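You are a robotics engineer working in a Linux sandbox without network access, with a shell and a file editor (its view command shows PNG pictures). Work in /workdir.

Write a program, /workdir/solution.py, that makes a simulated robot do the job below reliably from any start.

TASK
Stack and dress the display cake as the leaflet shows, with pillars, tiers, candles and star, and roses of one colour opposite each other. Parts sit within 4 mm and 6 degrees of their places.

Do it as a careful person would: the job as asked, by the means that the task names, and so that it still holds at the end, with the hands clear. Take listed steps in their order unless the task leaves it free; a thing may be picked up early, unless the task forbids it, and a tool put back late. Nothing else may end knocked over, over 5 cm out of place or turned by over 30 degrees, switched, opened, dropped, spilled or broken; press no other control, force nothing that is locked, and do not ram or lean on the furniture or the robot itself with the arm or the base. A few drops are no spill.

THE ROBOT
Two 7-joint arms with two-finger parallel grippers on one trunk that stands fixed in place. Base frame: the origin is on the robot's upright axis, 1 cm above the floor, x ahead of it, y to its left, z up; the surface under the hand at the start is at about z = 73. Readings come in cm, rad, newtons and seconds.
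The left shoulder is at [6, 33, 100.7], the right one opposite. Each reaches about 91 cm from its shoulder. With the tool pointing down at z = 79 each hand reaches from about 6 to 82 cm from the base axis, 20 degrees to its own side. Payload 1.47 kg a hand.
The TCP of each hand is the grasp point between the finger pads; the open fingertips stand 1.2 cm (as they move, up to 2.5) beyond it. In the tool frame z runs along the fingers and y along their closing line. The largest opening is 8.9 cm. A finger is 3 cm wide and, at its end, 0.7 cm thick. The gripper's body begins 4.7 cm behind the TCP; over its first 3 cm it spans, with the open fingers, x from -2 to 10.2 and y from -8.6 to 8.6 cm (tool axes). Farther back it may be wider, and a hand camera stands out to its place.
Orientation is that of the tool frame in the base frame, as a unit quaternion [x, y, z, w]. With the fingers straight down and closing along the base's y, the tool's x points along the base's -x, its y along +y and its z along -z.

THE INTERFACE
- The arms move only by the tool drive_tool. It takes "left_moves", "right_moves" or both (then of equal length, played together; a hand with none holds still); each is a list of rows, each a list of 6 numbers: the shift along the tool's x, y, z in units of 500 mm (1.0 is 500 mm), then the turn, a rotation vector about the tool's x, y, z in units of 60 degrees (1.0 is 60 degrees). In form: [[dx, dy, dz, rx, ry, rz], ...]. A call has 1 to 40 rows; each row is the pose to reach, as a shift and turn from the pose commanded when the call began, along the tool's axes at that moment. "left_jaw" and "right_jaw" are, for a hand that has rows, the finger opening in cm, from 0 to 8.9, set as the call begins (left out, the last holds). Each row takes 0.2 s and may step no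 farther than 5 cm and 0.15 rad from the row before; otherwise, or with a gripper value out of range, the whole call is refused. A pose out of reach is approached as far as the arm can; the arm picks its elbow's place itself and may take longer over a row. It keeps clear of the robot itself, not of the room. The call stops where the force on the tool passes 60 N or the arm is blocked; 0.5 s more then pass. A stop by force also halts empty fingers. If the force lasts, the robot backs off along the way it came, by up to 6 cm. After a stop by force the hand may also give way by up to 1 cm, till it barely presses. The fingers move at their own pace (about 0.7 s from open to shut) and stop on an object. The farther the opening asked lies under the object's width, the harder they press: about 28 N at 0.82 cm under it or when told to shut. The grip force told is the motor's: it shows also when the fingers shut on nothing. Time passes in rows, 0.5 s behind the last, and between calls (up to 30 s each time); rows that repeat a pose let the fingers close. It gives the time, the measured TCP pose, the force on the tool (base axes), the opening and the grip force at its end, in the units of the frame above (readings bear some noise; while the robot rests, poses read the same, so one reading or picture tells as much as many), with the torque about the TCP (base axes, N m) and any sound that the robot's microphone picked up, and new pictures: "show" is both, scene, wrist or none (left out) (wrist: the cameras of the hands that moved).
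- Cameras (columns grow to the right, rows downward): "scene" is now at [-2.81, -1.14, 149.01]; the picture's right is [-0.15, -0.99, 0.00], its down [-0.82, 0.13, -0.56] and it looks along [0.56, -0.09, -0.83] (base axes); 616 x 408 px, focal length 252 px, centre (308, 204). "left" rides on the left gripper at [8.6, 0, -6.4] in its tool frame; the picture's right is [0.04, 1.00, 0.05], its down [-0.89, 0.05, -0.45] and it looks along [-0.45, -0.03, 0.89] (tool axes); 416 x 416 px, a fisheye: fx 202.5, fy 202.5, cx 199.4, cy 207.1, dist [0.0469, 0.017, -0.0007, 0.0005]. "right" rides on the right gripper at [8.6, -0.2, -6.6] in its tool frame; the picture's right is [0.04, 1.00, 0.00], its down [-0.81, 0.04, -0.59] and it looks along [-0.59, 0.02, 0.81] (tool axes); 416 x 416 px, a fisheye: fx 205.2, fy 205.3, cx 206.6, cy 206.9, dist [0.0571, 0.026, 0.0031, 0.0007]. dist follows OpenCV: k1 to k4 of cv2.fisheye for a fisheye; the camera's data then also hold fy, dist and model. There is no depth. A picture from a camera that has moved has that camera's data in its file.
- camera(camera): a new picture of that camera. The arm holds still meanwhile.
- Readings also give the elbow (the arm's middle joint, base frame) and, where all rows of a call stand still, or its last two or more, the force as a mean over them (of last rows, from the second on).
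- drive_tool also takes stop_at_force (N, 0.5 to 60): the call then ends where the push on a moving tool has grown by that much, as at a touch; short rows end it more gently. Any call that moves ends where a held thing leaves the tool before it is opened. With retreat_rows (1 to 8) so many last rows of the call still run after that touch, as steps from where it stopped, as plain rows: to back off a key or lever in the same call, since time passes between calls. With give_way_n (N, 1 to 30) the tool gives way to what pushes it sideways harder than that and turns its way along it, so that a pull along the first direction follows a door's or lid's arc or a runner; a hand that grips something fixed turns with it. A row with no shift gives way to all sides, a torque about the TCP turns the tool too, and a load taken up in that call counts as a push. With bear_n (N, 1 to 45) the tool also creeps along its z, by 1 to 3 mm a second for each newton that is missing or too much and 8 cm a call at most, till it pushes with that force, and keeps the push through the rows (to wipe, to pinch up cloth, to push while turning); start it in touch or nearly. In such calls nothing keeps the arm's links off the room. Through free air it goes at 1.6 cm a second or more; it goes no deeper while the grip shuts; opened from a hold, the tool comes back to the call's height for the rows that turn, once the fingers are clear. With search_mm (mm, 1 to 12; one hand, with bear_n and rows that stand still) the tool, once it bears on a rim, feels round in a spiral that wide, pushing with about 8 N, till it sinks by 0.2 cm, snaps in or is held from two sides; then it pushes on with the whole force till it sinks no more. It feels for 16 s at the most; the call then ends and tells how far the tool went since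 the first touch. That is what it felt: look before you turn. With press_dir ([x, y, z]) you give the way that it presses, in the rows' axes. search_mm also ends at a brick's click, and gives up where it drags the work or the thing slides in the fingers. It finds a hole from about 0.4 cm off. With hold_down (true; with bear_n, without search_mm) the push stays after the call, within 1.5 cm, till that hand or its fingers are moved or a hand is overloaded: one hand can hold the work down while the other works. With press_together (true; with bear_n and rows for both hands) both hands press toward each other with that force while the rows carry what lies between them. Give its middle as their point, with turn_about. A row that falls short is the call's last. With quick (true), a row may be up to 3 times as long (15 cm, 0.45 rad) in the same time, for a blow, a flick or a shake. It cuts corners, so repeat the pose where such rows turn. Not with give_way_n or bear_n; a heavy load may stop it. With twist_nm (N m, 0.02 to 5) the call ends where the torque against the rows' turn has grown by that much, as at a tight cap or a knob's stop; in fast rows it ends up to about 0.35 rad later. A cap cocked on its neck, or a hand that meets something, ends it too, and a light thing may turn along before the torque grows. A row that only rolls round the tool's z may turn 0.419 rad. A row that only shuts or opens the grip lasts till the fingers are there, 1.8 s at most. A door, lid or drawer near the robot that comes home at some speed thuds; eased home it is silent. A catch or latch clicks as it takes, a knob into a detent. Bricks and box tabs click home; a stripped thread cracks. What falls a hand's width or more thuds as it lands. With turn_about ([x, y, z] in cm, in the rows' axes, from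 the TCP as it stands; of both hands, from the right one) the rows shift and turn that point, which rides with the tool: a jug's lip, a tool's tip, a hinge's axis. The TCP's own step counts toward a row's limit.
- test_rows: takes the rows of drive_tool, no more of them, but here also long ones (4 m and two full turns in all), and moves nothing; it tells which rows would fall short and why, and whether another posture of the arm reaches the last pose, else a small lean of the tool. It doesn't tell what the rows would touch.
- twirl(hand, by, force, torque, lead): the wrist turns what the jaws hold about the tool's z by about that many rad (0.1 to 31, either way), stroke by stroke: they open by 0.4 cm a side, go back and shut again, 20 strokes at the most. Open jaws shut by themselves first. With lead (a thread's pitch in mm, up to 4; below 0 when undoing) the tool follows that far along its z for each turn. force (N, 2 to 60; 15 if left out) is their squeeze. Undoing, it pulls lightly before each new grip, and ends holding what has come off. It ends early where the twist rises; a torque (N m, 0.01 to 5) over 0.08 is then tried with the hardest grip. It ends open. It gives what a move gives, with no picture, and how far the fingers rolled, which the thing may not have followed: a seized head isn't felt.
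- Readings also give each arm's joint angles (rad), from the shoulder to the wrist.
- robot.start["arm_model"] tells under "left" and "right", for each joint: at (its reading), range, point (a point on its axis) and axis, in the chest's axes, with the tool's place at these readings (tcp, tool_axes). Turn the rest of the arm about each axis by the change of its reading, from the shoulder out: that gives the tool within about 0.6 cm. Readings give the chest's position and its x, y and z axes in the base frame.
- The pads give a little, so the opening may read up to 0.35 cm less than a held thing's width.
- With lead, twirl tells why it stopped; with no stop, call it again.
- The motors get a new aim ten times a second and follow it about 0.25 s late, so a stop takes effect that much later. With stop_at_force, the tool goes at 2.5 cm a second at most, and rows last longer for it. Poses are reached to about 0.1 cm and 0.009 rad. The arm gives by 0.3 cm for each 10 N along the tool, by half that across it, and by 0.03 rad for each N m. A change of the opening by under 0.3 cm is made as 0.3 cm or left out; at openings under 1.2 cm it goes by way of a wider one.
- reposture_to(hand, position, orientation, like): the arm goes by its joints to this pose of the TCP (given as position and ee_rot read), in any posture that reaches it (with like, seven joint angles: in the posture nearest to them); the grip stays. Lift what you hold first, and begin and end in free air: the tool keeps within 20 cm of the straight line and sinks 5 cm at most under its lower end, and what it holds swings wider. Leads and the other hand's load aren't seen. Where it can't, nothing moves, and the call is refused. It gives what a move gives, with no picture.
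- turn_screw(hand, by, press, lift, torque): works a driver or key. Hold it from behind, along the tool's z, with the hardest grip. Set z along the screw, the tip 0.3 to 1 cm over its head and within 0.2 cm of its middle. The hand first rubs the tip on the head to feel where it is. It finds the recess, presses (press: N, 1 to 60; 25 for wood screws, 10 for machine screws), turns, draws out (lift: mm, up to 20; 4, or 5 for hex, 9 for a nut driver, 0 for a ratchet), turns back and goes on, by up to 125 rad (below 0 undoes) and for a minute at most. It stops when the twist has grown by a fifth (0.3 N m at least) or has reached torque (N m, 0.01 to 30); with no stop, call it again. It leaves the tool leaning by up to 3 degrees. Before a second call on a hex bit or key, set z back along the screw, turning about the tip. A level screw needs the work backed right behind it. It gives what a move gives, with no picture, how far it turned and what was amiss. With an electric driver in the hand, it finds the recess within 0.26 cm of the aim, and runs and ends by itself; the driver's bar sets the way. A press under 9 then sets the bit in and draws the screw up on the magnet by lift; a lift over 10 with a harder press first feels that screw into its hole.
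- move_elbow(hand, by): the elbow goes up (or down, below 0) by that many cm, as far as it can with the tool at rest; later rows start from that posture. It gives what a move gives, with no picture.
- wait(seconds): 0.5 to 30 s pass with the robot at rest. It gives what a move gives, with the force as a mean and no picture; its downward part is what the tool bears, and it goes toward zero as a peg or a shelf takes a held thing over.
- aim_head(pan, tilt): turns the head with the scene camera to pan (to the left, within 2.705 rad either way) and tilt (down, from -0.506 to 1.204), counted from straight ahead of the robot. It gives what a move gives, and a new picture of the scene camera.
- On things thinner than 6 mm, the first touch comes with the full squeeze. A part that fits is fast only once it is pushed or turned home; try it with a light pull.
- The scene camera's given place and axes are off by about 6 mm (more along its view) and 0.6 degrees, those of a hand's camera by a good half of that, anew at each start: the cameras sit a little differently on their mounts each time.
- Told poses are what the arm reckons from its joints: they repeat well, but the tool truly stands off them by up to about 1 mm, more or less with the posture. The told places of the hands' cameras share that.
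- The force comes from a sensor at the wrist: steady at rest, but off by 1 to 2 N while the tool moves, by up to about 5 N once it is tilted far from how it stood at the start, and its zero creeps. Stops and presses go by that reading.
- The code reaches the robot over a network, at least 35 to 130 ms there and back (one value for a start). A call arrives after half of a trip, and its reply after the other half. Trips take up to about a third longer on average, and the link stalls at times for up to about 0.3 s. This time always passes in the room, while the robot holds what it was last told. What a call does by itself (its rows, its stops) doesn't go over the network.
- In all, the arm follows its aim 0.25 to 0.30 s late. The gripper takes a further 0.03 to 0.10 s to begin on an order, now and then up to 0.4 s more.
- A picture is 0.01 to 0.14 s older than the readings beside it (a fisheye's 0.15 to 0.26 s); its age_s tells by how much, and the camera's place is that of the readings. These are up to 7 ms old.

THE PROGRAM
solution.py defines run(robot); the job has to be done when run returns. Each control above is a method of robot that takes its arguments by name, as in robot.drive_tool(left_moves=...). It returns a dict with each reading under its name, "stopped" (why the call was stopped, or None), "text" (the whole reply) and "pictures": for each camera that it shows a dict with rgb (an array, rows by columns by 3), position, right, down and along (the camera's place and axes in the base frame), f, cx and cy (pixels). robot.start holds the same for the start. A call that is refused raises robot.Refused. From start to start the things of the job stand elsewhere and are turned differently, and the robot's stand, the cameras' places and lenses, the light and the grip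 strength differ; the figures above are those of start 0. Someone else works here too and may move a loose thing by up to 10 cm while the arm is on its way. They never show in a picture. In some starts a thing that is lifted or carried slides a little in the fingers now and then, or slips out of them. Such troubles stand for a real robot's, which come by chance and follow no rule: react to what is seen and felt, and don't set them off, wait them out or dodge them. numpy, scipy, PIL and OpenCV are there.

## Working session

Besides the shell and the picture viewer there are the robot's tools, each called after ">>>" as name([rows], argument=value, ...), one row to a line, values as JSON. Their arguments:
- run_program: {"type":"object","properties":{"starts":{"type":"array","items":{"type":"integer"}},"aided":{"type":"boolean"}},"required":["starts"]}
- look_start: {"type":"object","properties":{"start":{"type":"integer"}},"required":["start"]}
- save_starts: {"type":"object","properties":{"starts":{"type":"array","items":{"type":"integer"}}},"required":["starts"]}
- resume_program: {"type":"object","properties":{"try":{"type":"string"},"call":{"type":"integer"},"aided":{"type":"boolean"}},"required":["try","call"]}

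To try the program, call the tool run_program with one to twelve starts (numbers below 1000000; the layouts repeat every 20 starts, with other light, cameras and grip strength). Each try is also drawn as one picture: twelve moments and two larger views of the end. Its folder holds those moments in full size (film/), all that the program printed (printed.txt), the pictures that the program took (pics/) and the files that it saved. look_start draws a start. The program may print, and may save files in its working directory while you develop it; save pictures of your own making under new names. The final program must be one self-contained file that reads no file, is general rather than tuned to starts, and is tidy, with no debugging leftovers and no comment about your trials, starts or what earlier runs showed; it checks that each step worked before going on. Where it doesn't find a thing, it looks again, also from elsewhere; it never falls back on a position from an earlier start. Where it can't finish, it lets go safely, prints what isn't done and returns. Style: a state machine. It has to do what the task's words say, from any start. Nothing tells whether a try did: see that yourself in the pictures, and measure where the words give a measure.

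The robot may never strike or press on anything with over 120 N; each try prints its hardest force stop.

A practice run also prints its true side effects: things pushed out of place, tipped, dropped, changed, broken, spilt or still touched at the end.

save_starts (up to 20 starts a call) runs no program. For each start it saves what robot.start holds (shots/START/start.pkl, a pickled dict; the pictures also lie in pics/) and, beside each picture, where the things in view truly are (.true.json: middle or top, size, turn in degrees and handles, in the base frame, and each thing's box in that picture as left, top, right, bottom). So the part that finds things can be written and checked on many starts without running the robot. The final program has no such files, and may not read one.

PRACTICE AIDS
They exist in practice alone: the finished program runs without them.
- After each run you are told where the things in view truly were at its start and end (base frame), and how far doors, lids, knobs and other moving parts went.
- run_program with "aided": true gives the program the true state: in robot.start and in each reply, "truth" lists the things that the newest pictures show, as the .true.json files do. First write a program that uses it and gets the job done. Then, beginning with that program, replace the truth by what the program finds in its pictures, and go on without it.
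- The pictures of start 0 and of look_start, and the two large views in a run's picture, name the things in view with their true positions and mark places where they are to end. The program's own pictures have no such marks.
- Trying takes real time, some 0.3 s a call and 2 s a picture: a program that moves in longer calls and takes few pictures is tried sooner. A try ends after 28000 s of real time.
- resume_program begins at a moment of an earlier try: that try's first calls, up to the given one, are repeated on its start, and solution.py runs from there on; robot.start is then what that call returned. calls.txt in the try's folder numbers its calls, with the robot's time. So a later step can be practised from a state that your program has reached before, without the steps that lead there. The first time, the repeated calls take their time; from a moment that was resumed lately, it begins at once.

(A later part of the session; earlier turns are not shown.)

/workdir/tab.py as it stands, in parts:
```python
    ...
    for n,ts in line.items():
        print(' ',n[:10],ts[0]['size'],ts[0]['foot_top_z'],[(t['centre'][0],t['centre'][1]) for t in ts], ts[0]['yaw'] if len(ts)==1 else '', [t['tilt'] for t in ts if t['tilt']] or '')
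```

View /workdir/pics/m.png

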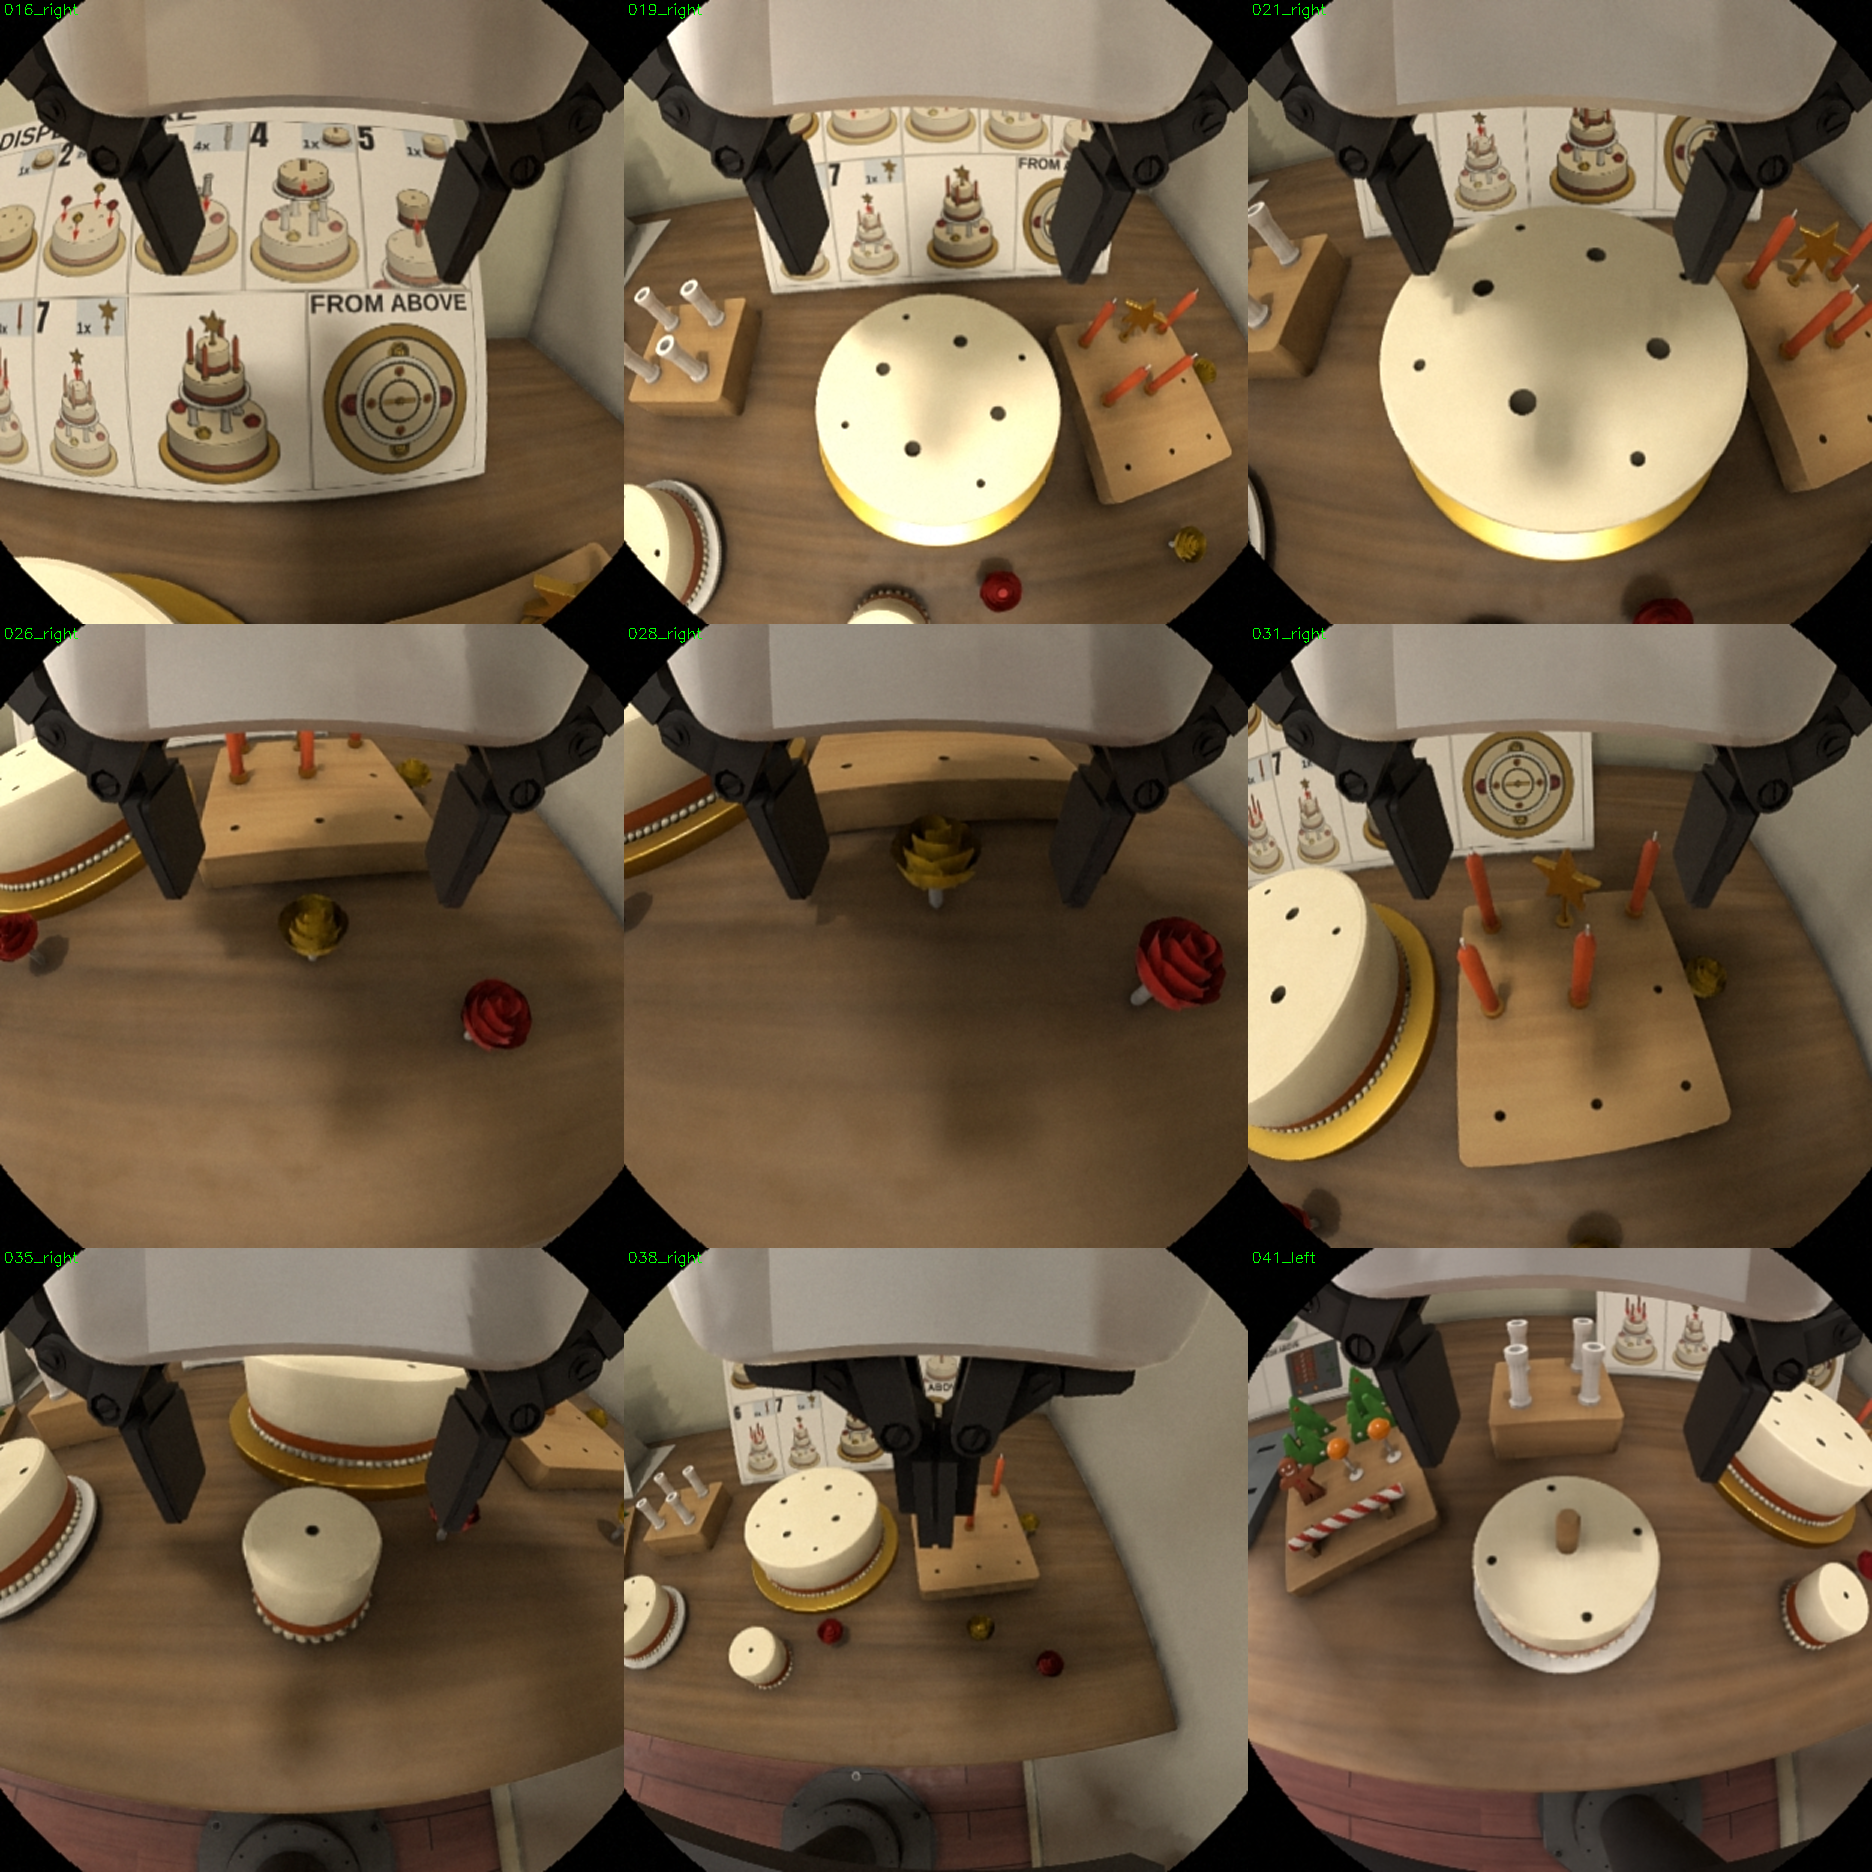

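View /workdir/pics/m2.png

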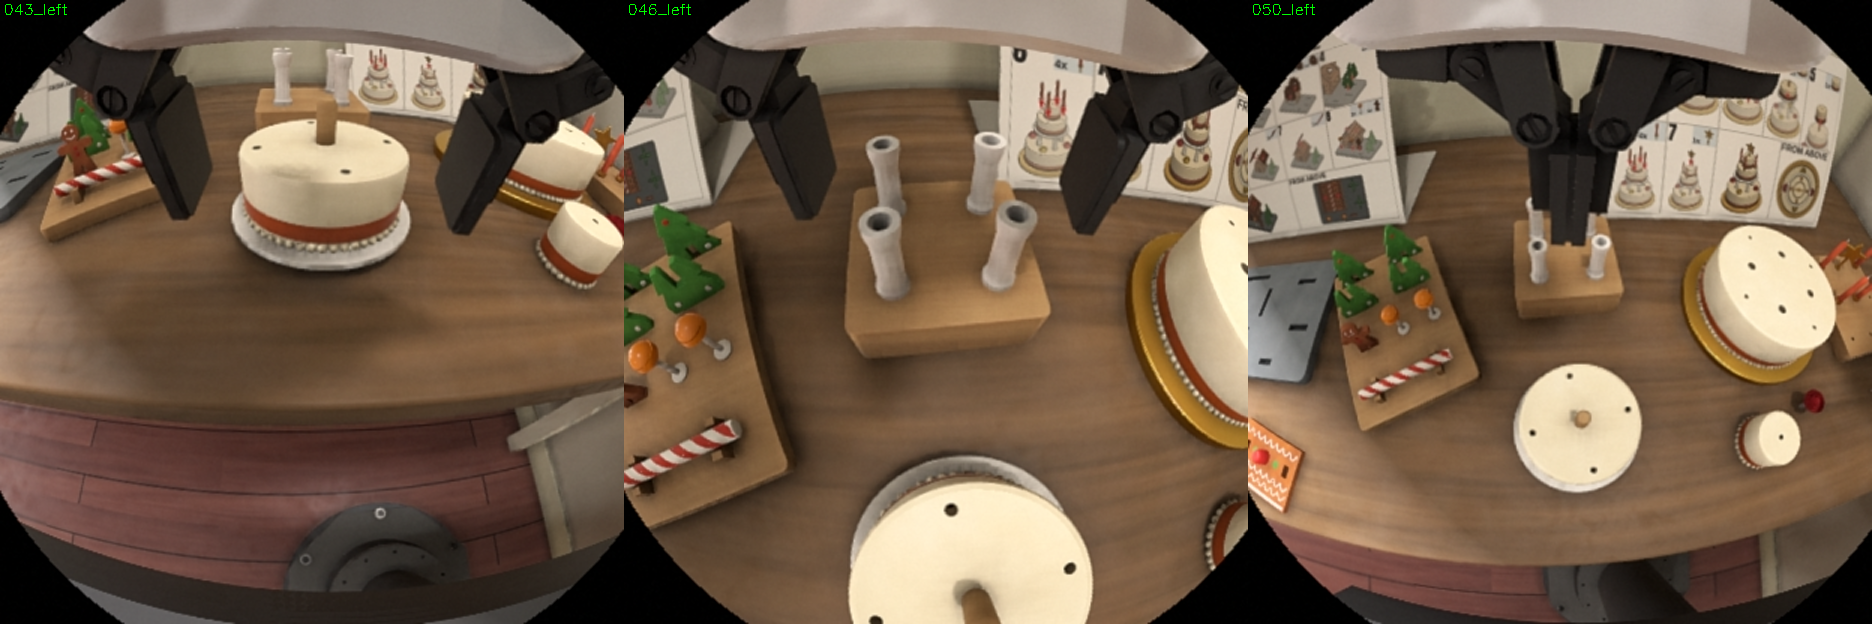

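```bash
cd /workdir; cat > dev/cam.py <<'E'
import numpy as np, cv2, pickle, json, glob
def project(c,P):
    d=np.asarray(P,float)-np.asarray(c['position'])
    x,y,z=d@np.asarray(c['right']),d@np.asarray(c['down']),d@np.asarray(c['along'])
    if 'dist' in c:
        r=np.hypot(x,y)+1e-12; t=np.arctan2(r,z); k=c['dist']
        td=t*(1+k[0]*t**2+k[1]*t**4+k[2]*t**6+k[3]*t**8)
        return np.stack([c['cx']+c['f']*td*x/r,c['cy']+c['fy']*td*y/r],-1)
    return np.stack([c['cx']+c['f']*x/z,c['cy']+c['f']*y/z],-1)
def ray(c,uv):
    uv=np.asarray(uv,float)
    x=(uv[...,0]-c['cx'])/c['f']; y=(uv[...,1]-c['cy'])/c.get('fy',c['f'])
    if 'dist' in c:
        td=np.hypot(x,y)+1e-12; t=td.copy(); k=c['dist']
        for _ in range(20): t=td/(1+k[0]*t**2+k[1]*t**4+k[2]*t**6+k[3]*t**8)
        x,y,z=np.sin(t)*x/td,np.sin(t)*y/td,np.cos(t)
    else: z=np.ones_like(x)
    d=x[...,None]*np.asarray(c['right'])+y[...,None]*np.asarray(c['down'])+z[...,None]*np.asarray(c['along'])
    return d/np.linalg.norm(d,axis=-1,keepdims=True)
def onz(c,uv,z):
    d=ray(c,uv); p=np.asarray(c['position']); return p+d*((z-p[2])/d[...,2])[...,None]
def start(s): return pickle.load(open(f'/workdir/shots/{s}/start.pkl','rb'))
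def truth(s):
    th={}
    for f in glob.glob(f'/workdir/shots/{s}/pics/*.true.json'):
        for t in json.load(open(f))['things']: th[(t['name'],tuple(t['centre']))]=t
    return list(th.values())
def load(path):
    c=json.load(open(path[:-4]+'.json')); c['rgb']=cv2.imread(path)[...,::-1].copy(); return c
E
cat > dev/leaf.py <<'E'
from cam import *
ims=[]
for s in range(20):
    st=start(s); b=[t for t in truth(s) if t['name'].startswith('bottom')][0]
    c=st['pictures']['scene']
    u,v=project(c,np.array(b['centre'])+[28,0,8]).astype(int)
    im=cv2.copyMakeBorder(c['rgb'],50,50,50,50,0)[v:v+100,u-30:u+130]
    im=cv2.resize(im,None,fx=3,fy=3,interpolation=cv2.INTER_CUBIC)[...,::-1].copy()
    cv2.putText(im,str(s),(3,20),0,0.7,(0,255,0),2); ims.append(im)
cv2.imwrite('../pics/m.png',np.vstack([np.hstack(ims[i*4:i*4+4]) for i in range(5)]))
E
cd dev; python3 leaf.py
```

```text
(no output)
```

View /workdir/pics/m.png

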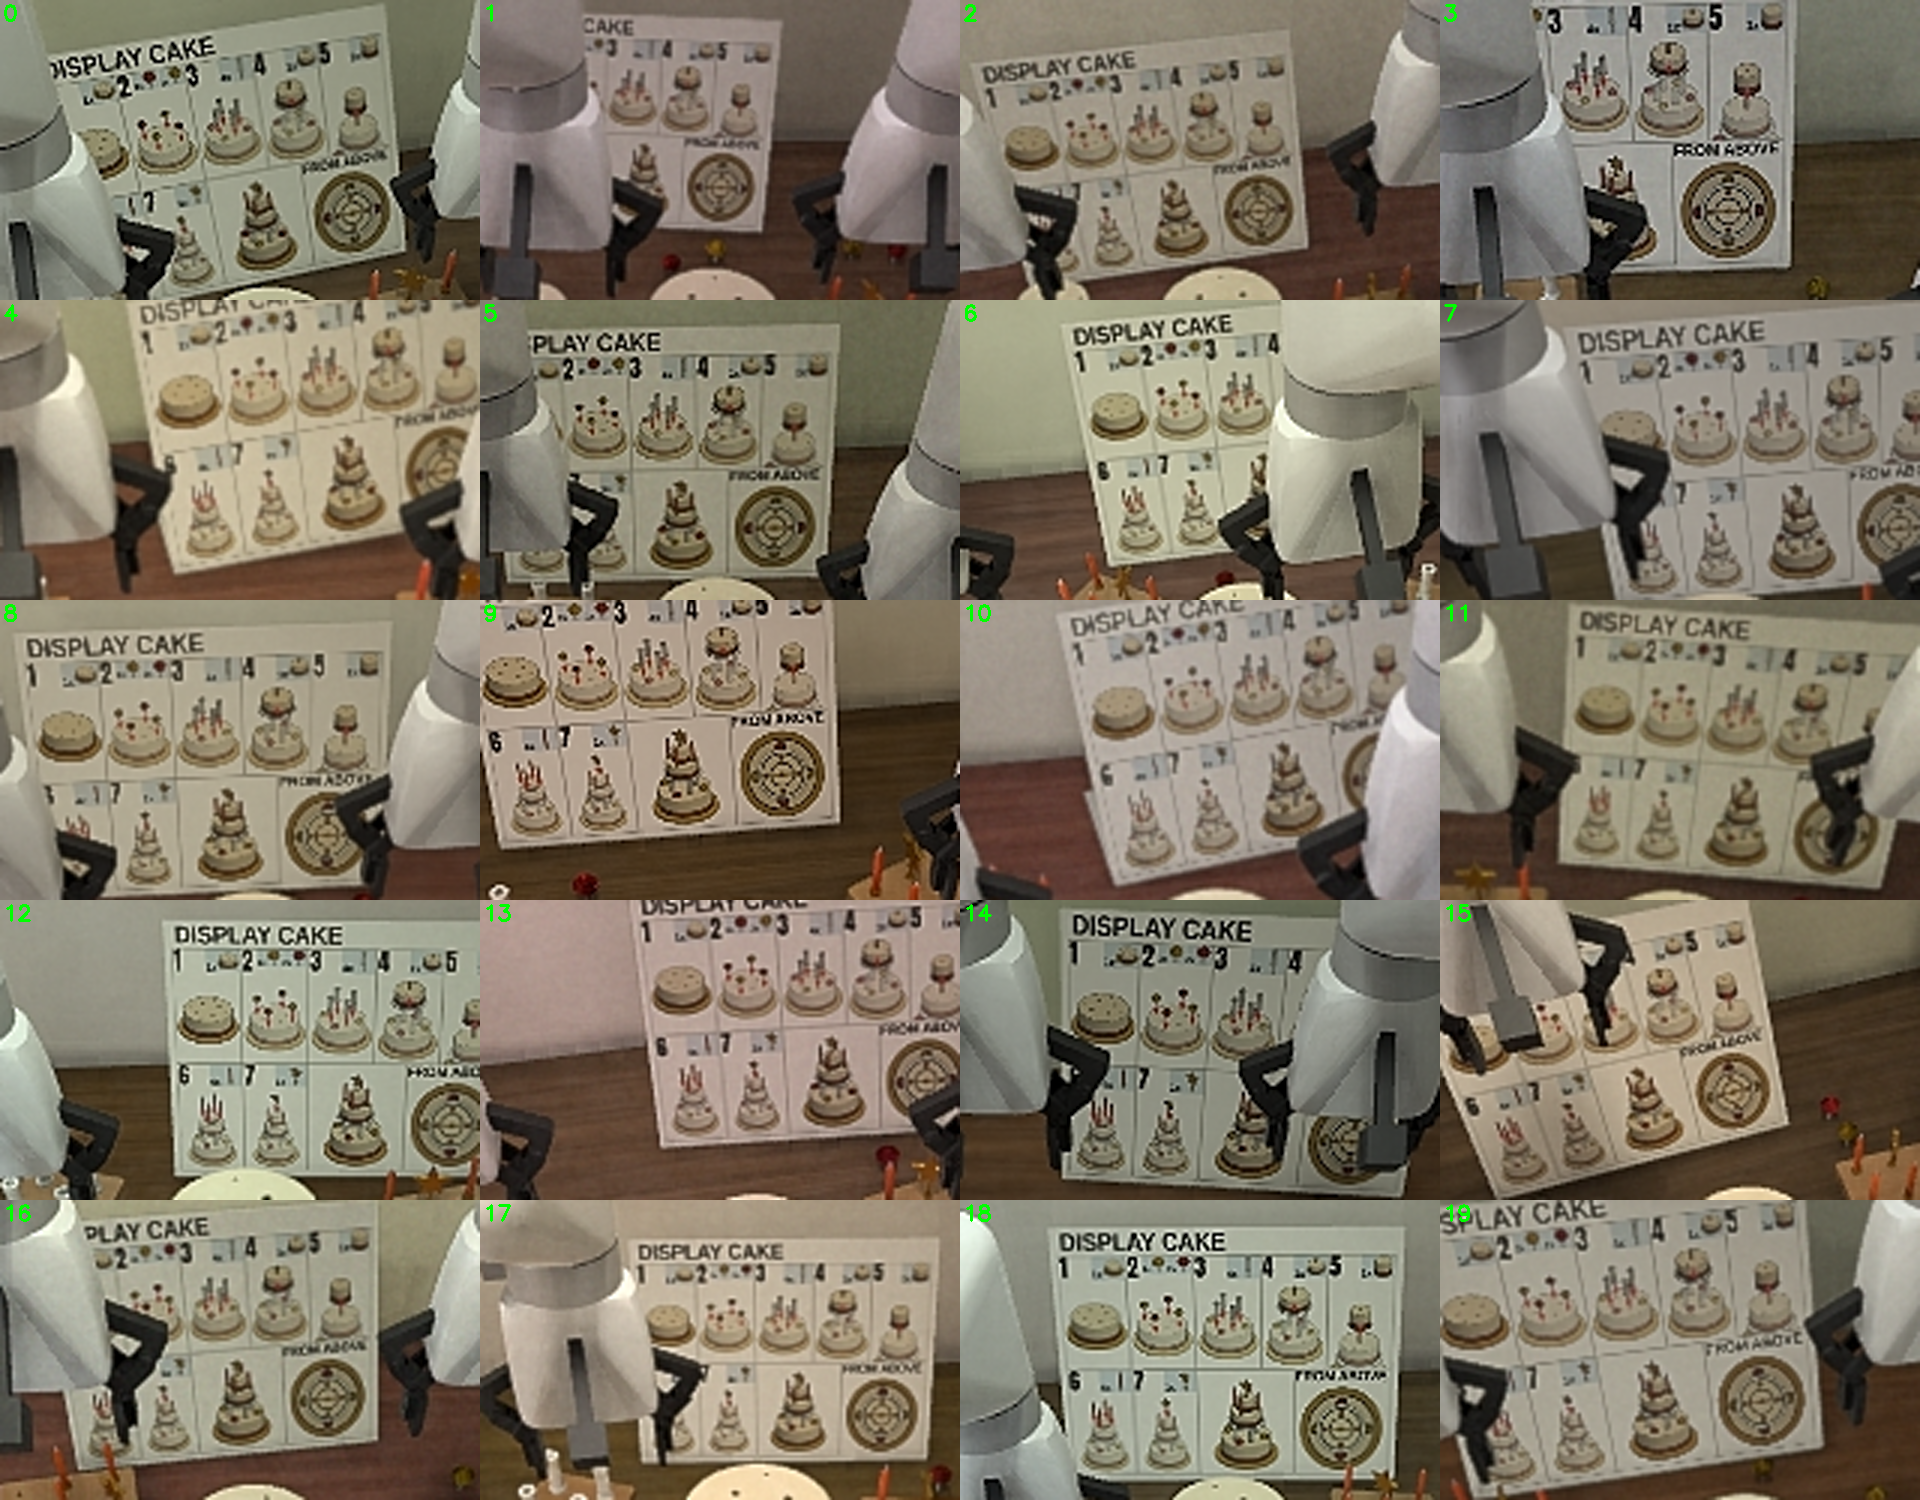

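```bash
cd /workdir/dev; cat > ortho.py <<'E'
from cam import *
ims=[]
for s in range(20):
    st=start(s); T=truth(s); z=T[0]['foot_top_z'][0]
    z=[t for t in T if t['name'].startswith('bottom')][0]['foot_top_z'][0]
    c=st['pictures']['scene']
    k=3
    xs=np.arange(115,5,-1/k); ys=np.arange(60,-90,-1/k)
    X,Y=np.meshgrid(xs,ys,indexing='ij')
    uv=project(c,np.stack([X,Y,X*0+z],-1)).astype(np.float32)
    im=cv2.remap(c['rgb'][...,::-1].copy(),uv[...,0],uv[...,1],cv2.INTER_LINEAR)
    for y in range(-80,60,20): cv2.line(im,(int((60-y)*k),0),(int((60-y)*k),999),(0,160,0) if y else (255,255,0),1)
    for x in range(20,115,20): cv2.line(im,(0,int((115-x)*k)),(999,int((115-x)*k)),(0,160,0),1)
    for t in T:
        if 'rose' in t['name']: cv2.circle(im,(int((60-t['centre'][1])*k),int((115-t['centre'][0])*k)),8,(255,0,255),1)
    cv2.putText(im,str(s),(3,20),0,0.7,(0,255,0),2); ims.append(im)
    print(s,st['right_position'],st['right_elbow'],st['right_joint angles'],st['left_position'],st['left_joint angles'][6],st['right_ee_rot'])
cv2.imwrite('../pics/m.png',np.vstack([np.hstack(ims[i*4:i*4+4]) for i in range(5)]))
E
python3 ortho.py
```

```text
0 [47.4, -24.55, 101.76] [7.39, -39.09, 129.79] [1.131, -0.288, -0.831, 2.089, -0.222, 1.257, -2.754] [37.71, 10.49, 107.06] -2.457 [-0.001, 1.0, 0.0, 0.0]
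1 [42.95, -17.31, 106.07] [6.49, -39.49, 129.69] [1.147, -0.34, -0.63, 2.042, -0.201, 1.382, -2.559] [37.95, 9.56, 108.5] -2.449 [0.0, 1.0, 0.0, 0.0]
2 [41.55, -20.4, 109.21] [2.21, -36.5, 129.99] [0.559, -0.346, -0.176, 2.023, -0.061, 1.459, -2.744] [35.95, 15.51, 111.04] -2.405 [0.0, 1.0, 0.0, 0.0]
3 [32.03, -22.4, 101.79] [-8.59, -35.79, 126.51] [0.229, -0.696, 0.119, 2.489, 0.077, 1.347, -2.841] [38.5, 7.06, 105.65] -2.471 [-0.002, 1.0, 0.0, 0.0]
4 [41.43, -20.6, 103.53] [2.5, -38.01, 129.8] [0.693, -0.37, -0.302, 2.194, -0.112, 1.304, -2.704] [45.12, 10.34, 104.16] -2.616 [-0.001, 1.0, 0.0, 0.0]
5 [42.11, -19.22, 101.64] [5.39, -40.9, 129.42] [1.096, -0.391, -0.628, 2.206, -0.237, 1.265, -2.566] [44.4, 12.98, 105.22] -2.615 [0.0, 1.0, 0.0, 0.0]
6 [36.58, -13.97, 109.34] [3.51, -40.59, 129.41] [1.021, -0.429, -0.36, 2.065, -0.148, 1.484, -2.436] [42.61, 18.0, 105.68] -2.466 [0.0, 1.0, 0.0, 0.0]
7 [32.88, -21.25, 102.34] [-5.91, -39.29, 127.3] [0.468, -0.646, -0.044, 2.447, -0.026, 1.339, -2.704] [38.31, 7.96, 108.86] -2.447 [-0.001, 1.0, 0.001, 0.001]
8 [41.48, -20.56, 107.68] [2.5, -37.92, 129.91] [0.693, -0.367, -0.29, 2.075, -0.105, 1.421, -2.705] [37.44, 11.46, 107.94] -2.454 [0.0, 1.0, 0.0, 0.0]
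9 [40.79, -21.84, 103.19] [0.2, -34.8, 129.8] [0.307, -0.382, 0.002, 2.232, 0.002, 1.295, -2.831] [38.61, 56.22, 110.09] 2.506 [0.001, 1.0, 0.0, -0.002]
10 [35.72, -15.8, 111.47] [-0.2, -37.69, 129.4] [0.604, -0.44, -0.059, 2.04, -0.026, 1.541, -2.594] [36.27, 14.69, 108.76] -2.445 [-0.001, 1.0, 0.0, 0.0]
11 [42.27, -18.87, 106.21] [3.91, -37.6, 129.98] [0.784, -0.328, -0.349, 2.077, -0.113, 1.375, -2.667] [36.73, 13.59, 109.35] -2.466 [-0.001, 1.0, 0.0, 0.0]
12 [39.56, -24.09, 110.26] [-1.29, -35.11, 129.5] [0.274, -0.436, -0.012, 2.073, -0.003, 1.503, -2.873] [42.85, 17.49, 107.03] -2.513 [0.003, 1.0, 0.001, 0.0]
13 [41.37, -20.73, 103.04] [1.79, -36.71, 129.91] [0.553, -0.361, -0.188, 2.211, -0.068, 1.286, -2.745] [41.88, 19.63, 104.39] -2.499 [0.0, 1.0, 0.0, 0.0]
14 [44.35, -13.19, 103.97] [7.52, -34.8, 130.4] [0.965, -0.18, -0.449, 2.004, -0.08, 1.3, -2.595] [37.07, 12.65, 110.13] -2.471 [0.001, 1.0, 0.0, 0.0]
15 [44.62, -38.51, 109.76] [5.12, -23.49, 128.91] [-1.098, -0.436, 0.745, 1.957, 0.291, 1.517, 2.724] [46.26, 2.12, 110.51] -2.466 [0.0, 1.0, 0.0, 0.0]
16 [41.51, -20.52, 106.77] [2.5, -37.87, 129.9] [0.693, -0.367, -0.291, 2.1, -0.105, 1.395, -2.704] [37.58, 10.94, 111.01] -2.457 [0.0, 1.0, 0.0, 0.0]
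17 [44.99, -38.73, 105.92] [4.91, -24.11, 129.1] [-1.049, -0.414, 0.74, 2.063, 0.281, 1.401, 2.74] [50.65, 2.98, 106.1] -2.487 [0.0, 1.0, 0.001, -0.001]
18 [43.52, -31.3, 102.08] [1.9, -21.59, 127.9] [-0.913, -0.527, 0.782, 2.22, 0.375, 1.328, 2.845] [44.95, 10.99, 100.38] -2.627 [0.0, 1.0, 0.0, 0.002]
19 [39.55, -24.01, 109.97] [0.5, -40.2, 129.12] [0.723, -0.471, -0.346, 2.079, -0.154, 1.51, -2.721] [44.45, 12.83, 106.22] -2.599 [0.0, 1.0, 0.0, 0.0]
```

View /workdir/pics/m.png

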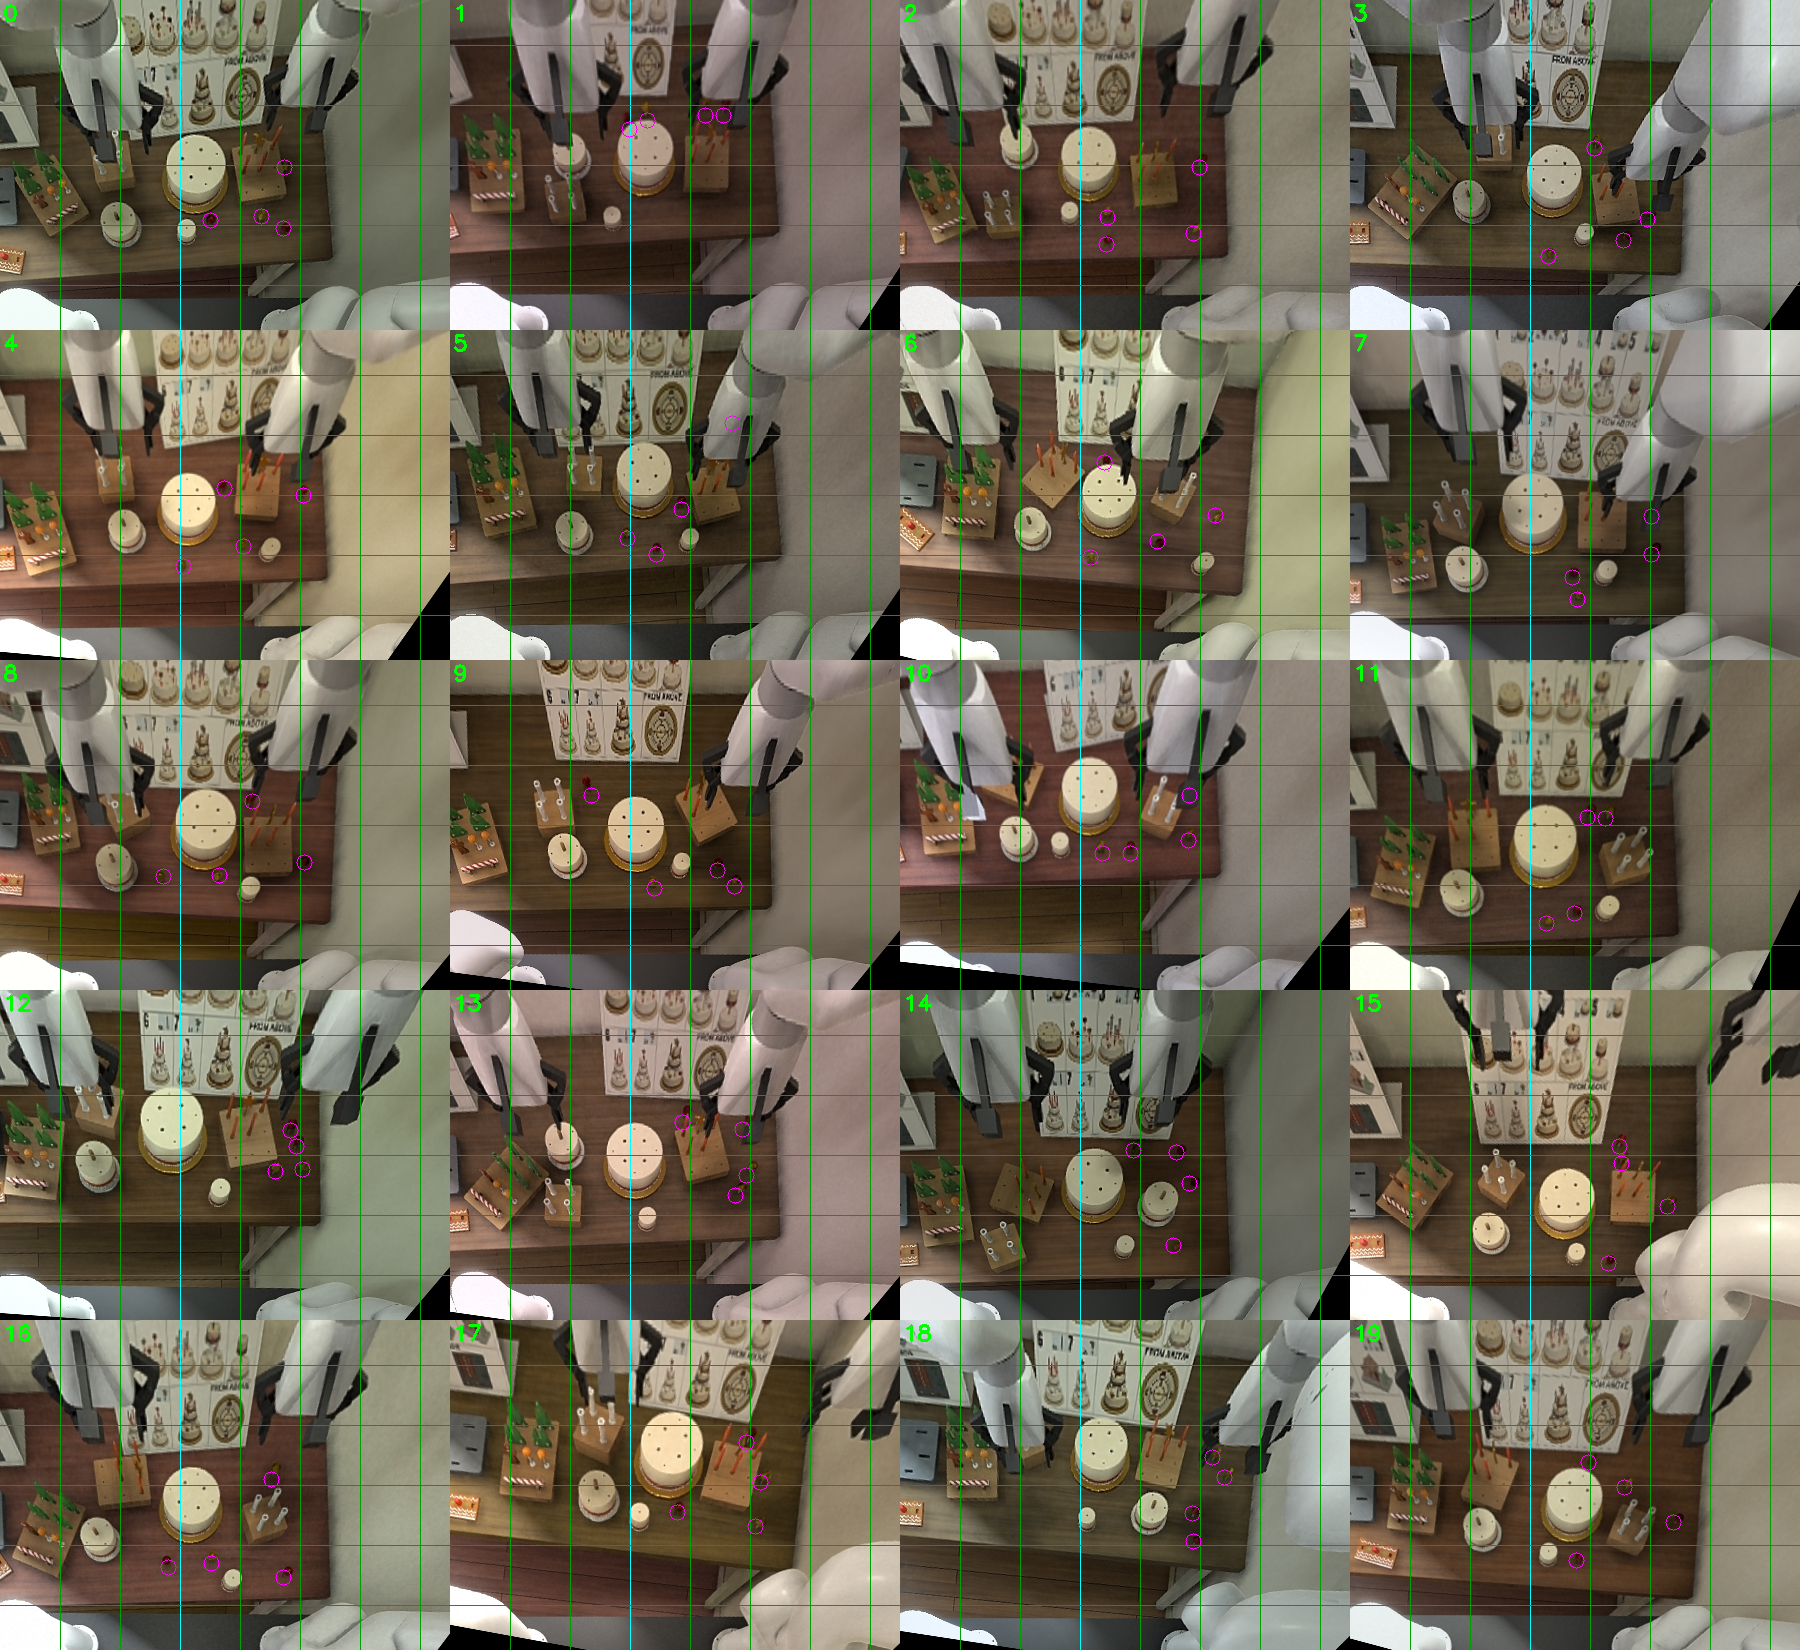

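```bash
cd /workdir/dev; cat > kin.py <<'E'
import numpy as np
from scipy.spatial.transform import Rotation as Rot
def skew(a): return np.array([[0,-a[2],a[1]],[a[2],0,-a[0]],[-a[1],a[0],0]])
class Chain:
    def __init__(s,start,hand):
        m=start['arm_model'][hand]; C=np.array(start['chest axes']).T; o=np.array(start['chest position'])
        s.at=np.array(m['at']); s.lo,s.hi=np.array(m['range']).T
        s.pts=np.array(m['point'])@C.T+o; ax=np.array(m['axis'])@C.T; s.ax=ax/np.linalg.norm(ax,axis=1,keepdims=True)
        s.tcp=C@np.array(m['tcp'])+o; s.R=C@np.array(m['tool_axes']).T
        s.K=[skew(a) for a in s.ax]
    def fk(s,q):
        q=np.atleast_2d(q); n=len(q); R=np.tile(np.eye(3),(n,1,1)); t=np.zeros((n,3)); P=[];A=[]
        for i in range(7):
            p=R@s.pts[i]+t; P.append(p); A.append(R@s.ax[i])
            d=(q[:,i]-s.at[i])[:,None,None]
            R=R@(np.eye(3)+np.sin(d)*s.K[i]+(1-np.cos(d))*(s.K[i]@s.K[i])); t=p-R@s.pts[i]
        return R@s.tcp+t,R@s.R,np.stack(P,1),np.stack(A,1)
    def step(s,q,p,R,W=None):
        tp,tR,P,A=s.fk(q)
        J=np.concatenate([np.cross(A,tp[:,None]-P),A*30],2).transpose(0,2,1)
        e=np.concatenate([p-tp,30*Rot.from_matrix(R@tR.transpose(0,2,1)).as_rotvec()],1)
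        JT=J.transpose(0,2,1)
        return (JT@np.linalg.solve(J@JT+1e-2*np.eye(6),e[...,None]))[...,0]
    def ik(s,p,R,q0,elbow_y,it=60):
        q=np.atleast_2d(np.array(q0,float)).copy()
        for _ in range(it):
            tp,tR,P,A=s.fk(q)
            Je=np.cross(A,P[:,3:4]-P)[...,1]*(np.arange(7)<3)
            J=np.concatenate([np.cross(A,tp[:,None]-P),A*30,Je[...,None]*0.5],2).transpose(0,2,1)
            e=np.concatenate([p-tp,30*Rot.from_matrix(R@tR.transpose(0,2,1)).as_rotvec(),0.5*(elbow_y-P[:,3,1:2])],1)
            JT=J.transpose(0,2,1)
            d=(JT@np.linalg.solve(J@JT+2*np.eye(7),e[...,None]))[...,0]
            q+=d*np.minimum(1,0.3/(1e-9+np.abs(d).max(1,keepdims=True)))
        q[:,6]=(q[:,6]+np.pi)%(2*np.pi)-np.pi
        return q,np.linalg.norm(e[:,:6],axis=1)
E
cat > t1.py <<'E'
from cam import *; from kin import *
import re,ast
st=start(0); ch={h:Chain(st,h) for h in('left','right')}
prev={h:np.array(st[h+'_joint angles']) for h in ch}
for l in open('../runs/003_start0/printed.txt'):
    if '->' not in l: continue
    h=l.split()[0]; L=[ast.literal_eval(x) for x in re.findall(r'\[[^\]]*\]',l.split('->')[1])]
    p,qt,q=np.array(L[0]),L[1],np.array(L[-1])
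    c=ch[h]; p0,R0,_,_=c.fk(prev[h]); p1,R1,_,_=c.fk(q)
    x=prev[h][None].copy(); rv=Rot.from_matrix(R1[0]@R0[0].T).as_rotvec()
    for f in np.linspace(0,1,30):
        for _ in range(2): x+=c.step(x,p0+(p1-p0)*f,Rot.from_rotvec(rv*f).as_matrix()@R0)
    print(h,np.round(p1[0]-p,2),np.round(x[0]-q,2))
    prev[h]=q
for h in ch:
    tp,R,P,A=ch[h].fk(np.array([0,0,0,np.pi/2,0,np.pi/2,0])); print(np.round(tp,1),np.round(R,2),np.round(P,1),np.round(A,2))
E
python3 t1.py
```

```text
left [ 0.02 -0.01  0.02] [ 0.01 -0.   -0.   -0.   -0.    0.    0.  ]
right [-0.03 -0.04 -0.05] [ 0. -0. -0. -0. -0.  0.  0.]
right [-0.03  0.02 -0.02] [ 0.05  0.01 -0.05  0.    0.02 -0.   -0.01]
right [-0.01 -0.   -0.  ] [-0.02 -0.01  0.03  0.   -0.02 -0.    0.01]
right [-0.03 -0.   -0.06] [-0. -0.  0.  0. -0. -0.  0.]
right [ 0.02 -0.03 -0.03] [ 0.01  0.01 -0.02 -0.    0.02  0.   -0.01]
right [ 0.01 -0.04  0.07] [-0.01 -0.    0.02  0.   -0.02 -0.    0.01]
right [ 0.01 -0.06 -0.03] [ 0.02  0.01 -0.03 -0.    0.03  0.   -0.02]
right [-0.04 -0.02 -0.02] [ 0.04  0.01 -0.05 -0.    0.02  0.   -0.01]
right [-0.05  0.05 -0.03] [-0.02 -0.    0.02  0.   -0.01 -0.    0.01]
right [0.   0.02 0.04] [-0.02  0.    0.02  0.    0.01 -0.   -0.01]
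right [0.02 0.03 0.03] [ 0.01  0.   -0.01 -0.    0.    0.   -0.  ]
right [-0.07  0.01 -0.01] [ 0.27  0.02 -0.25 -0.    0.1   0.01 -0.08]
right [0.04 0.01 0.02] [ 0. -0. -0. -0. -0.  0.  0.]
right [-0.03 -0.    0.05] [ 0.01  0.   -0.01 -0.    0.01  0.   -0.  ]
right [-0.03  0.05 -0.02] [ 0.03  0.   -0.03  0.    0.   -0.   -0.  ]
right [-0.02 -0.01 -0.02] [ 0.01 -0.   -0.01 -0.    0.    0.   -0.  ]
right [-0.01 -0.01  0.04] [ 0.01 -0.   -0.01 -0.   -0.    0.    0.  ]
right [-0.04 -0.   -0.01] [-0.  0.  0.  0.  0. -0. -0.]
left [ 0.   -0.   -0.01] [ 0. -0. -0. -0. -0.  0.  0.]
left [-0.03 -0.   -0.01] [ 0. -0. -0. -0. -0.  0.  0.]
left [ 0.02 -0.02  0.03] [-0.  0.  0.  0.  0. -0. -0.]
left [0.03 0.05 0.02] [ 0.02  0.   -0.02 -0.    0.01  0.   -0.01]
left [-0.    0.03  0.01] [-0.04  0.01  0.03  0.    0.01 -0.   -0.01]
left [-0.    0.05  0.01] [ 0. -0. -0. -0. -0.  0.  0.]
[[ 53.1  33.  113.1]] [[[ 1. -0. -0.]
  [-0. -1.  0.]
  [-0. -0. -1.]]] [[[  6.   33.  100.7]
  [  6.   33.  100.7]
  [  6.   33.  130. ]
  [ 11.3  33.  130. ]
  [ 45.5  33.  137.7]
  [ 45.5  33.  137.7]
  [ 53.1  33.  128. ]]] [[[ 0.  0. -1.]
  [ 0.  1.  0.]
  [-0.  0. -1.]
  [ 0.  1. -0.]
  [-1.  0.  0.]
  [ 0.  1.  0.]
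  [ 0. -0.  1.]]]
[[ 53.1 -33.  113.1]] [[[ 1. -0. -0.]
  [-0. -1.  0.]
  [-0. -0. -1.]]] [[[  6.  -33.  100.7]
  [  6.  -33.  100.7]
  [  6.  -33.  130. ]
  [ 11.2 -33.  130. ]
  [ 45.5 -33.  137.7]
  [ 45.5 -33.  137.7]
  [ 53.1 -33.  128.1]]] [[[ 0.  0.  1.]
  [ 0.  1.  0.]
  [ 0.  0.  1.]
  [ 0.  1.  0.]
  [ 1. -0. -0.]
  [-0.  1.  0.]
  [-0.  0. -1.]]]
```

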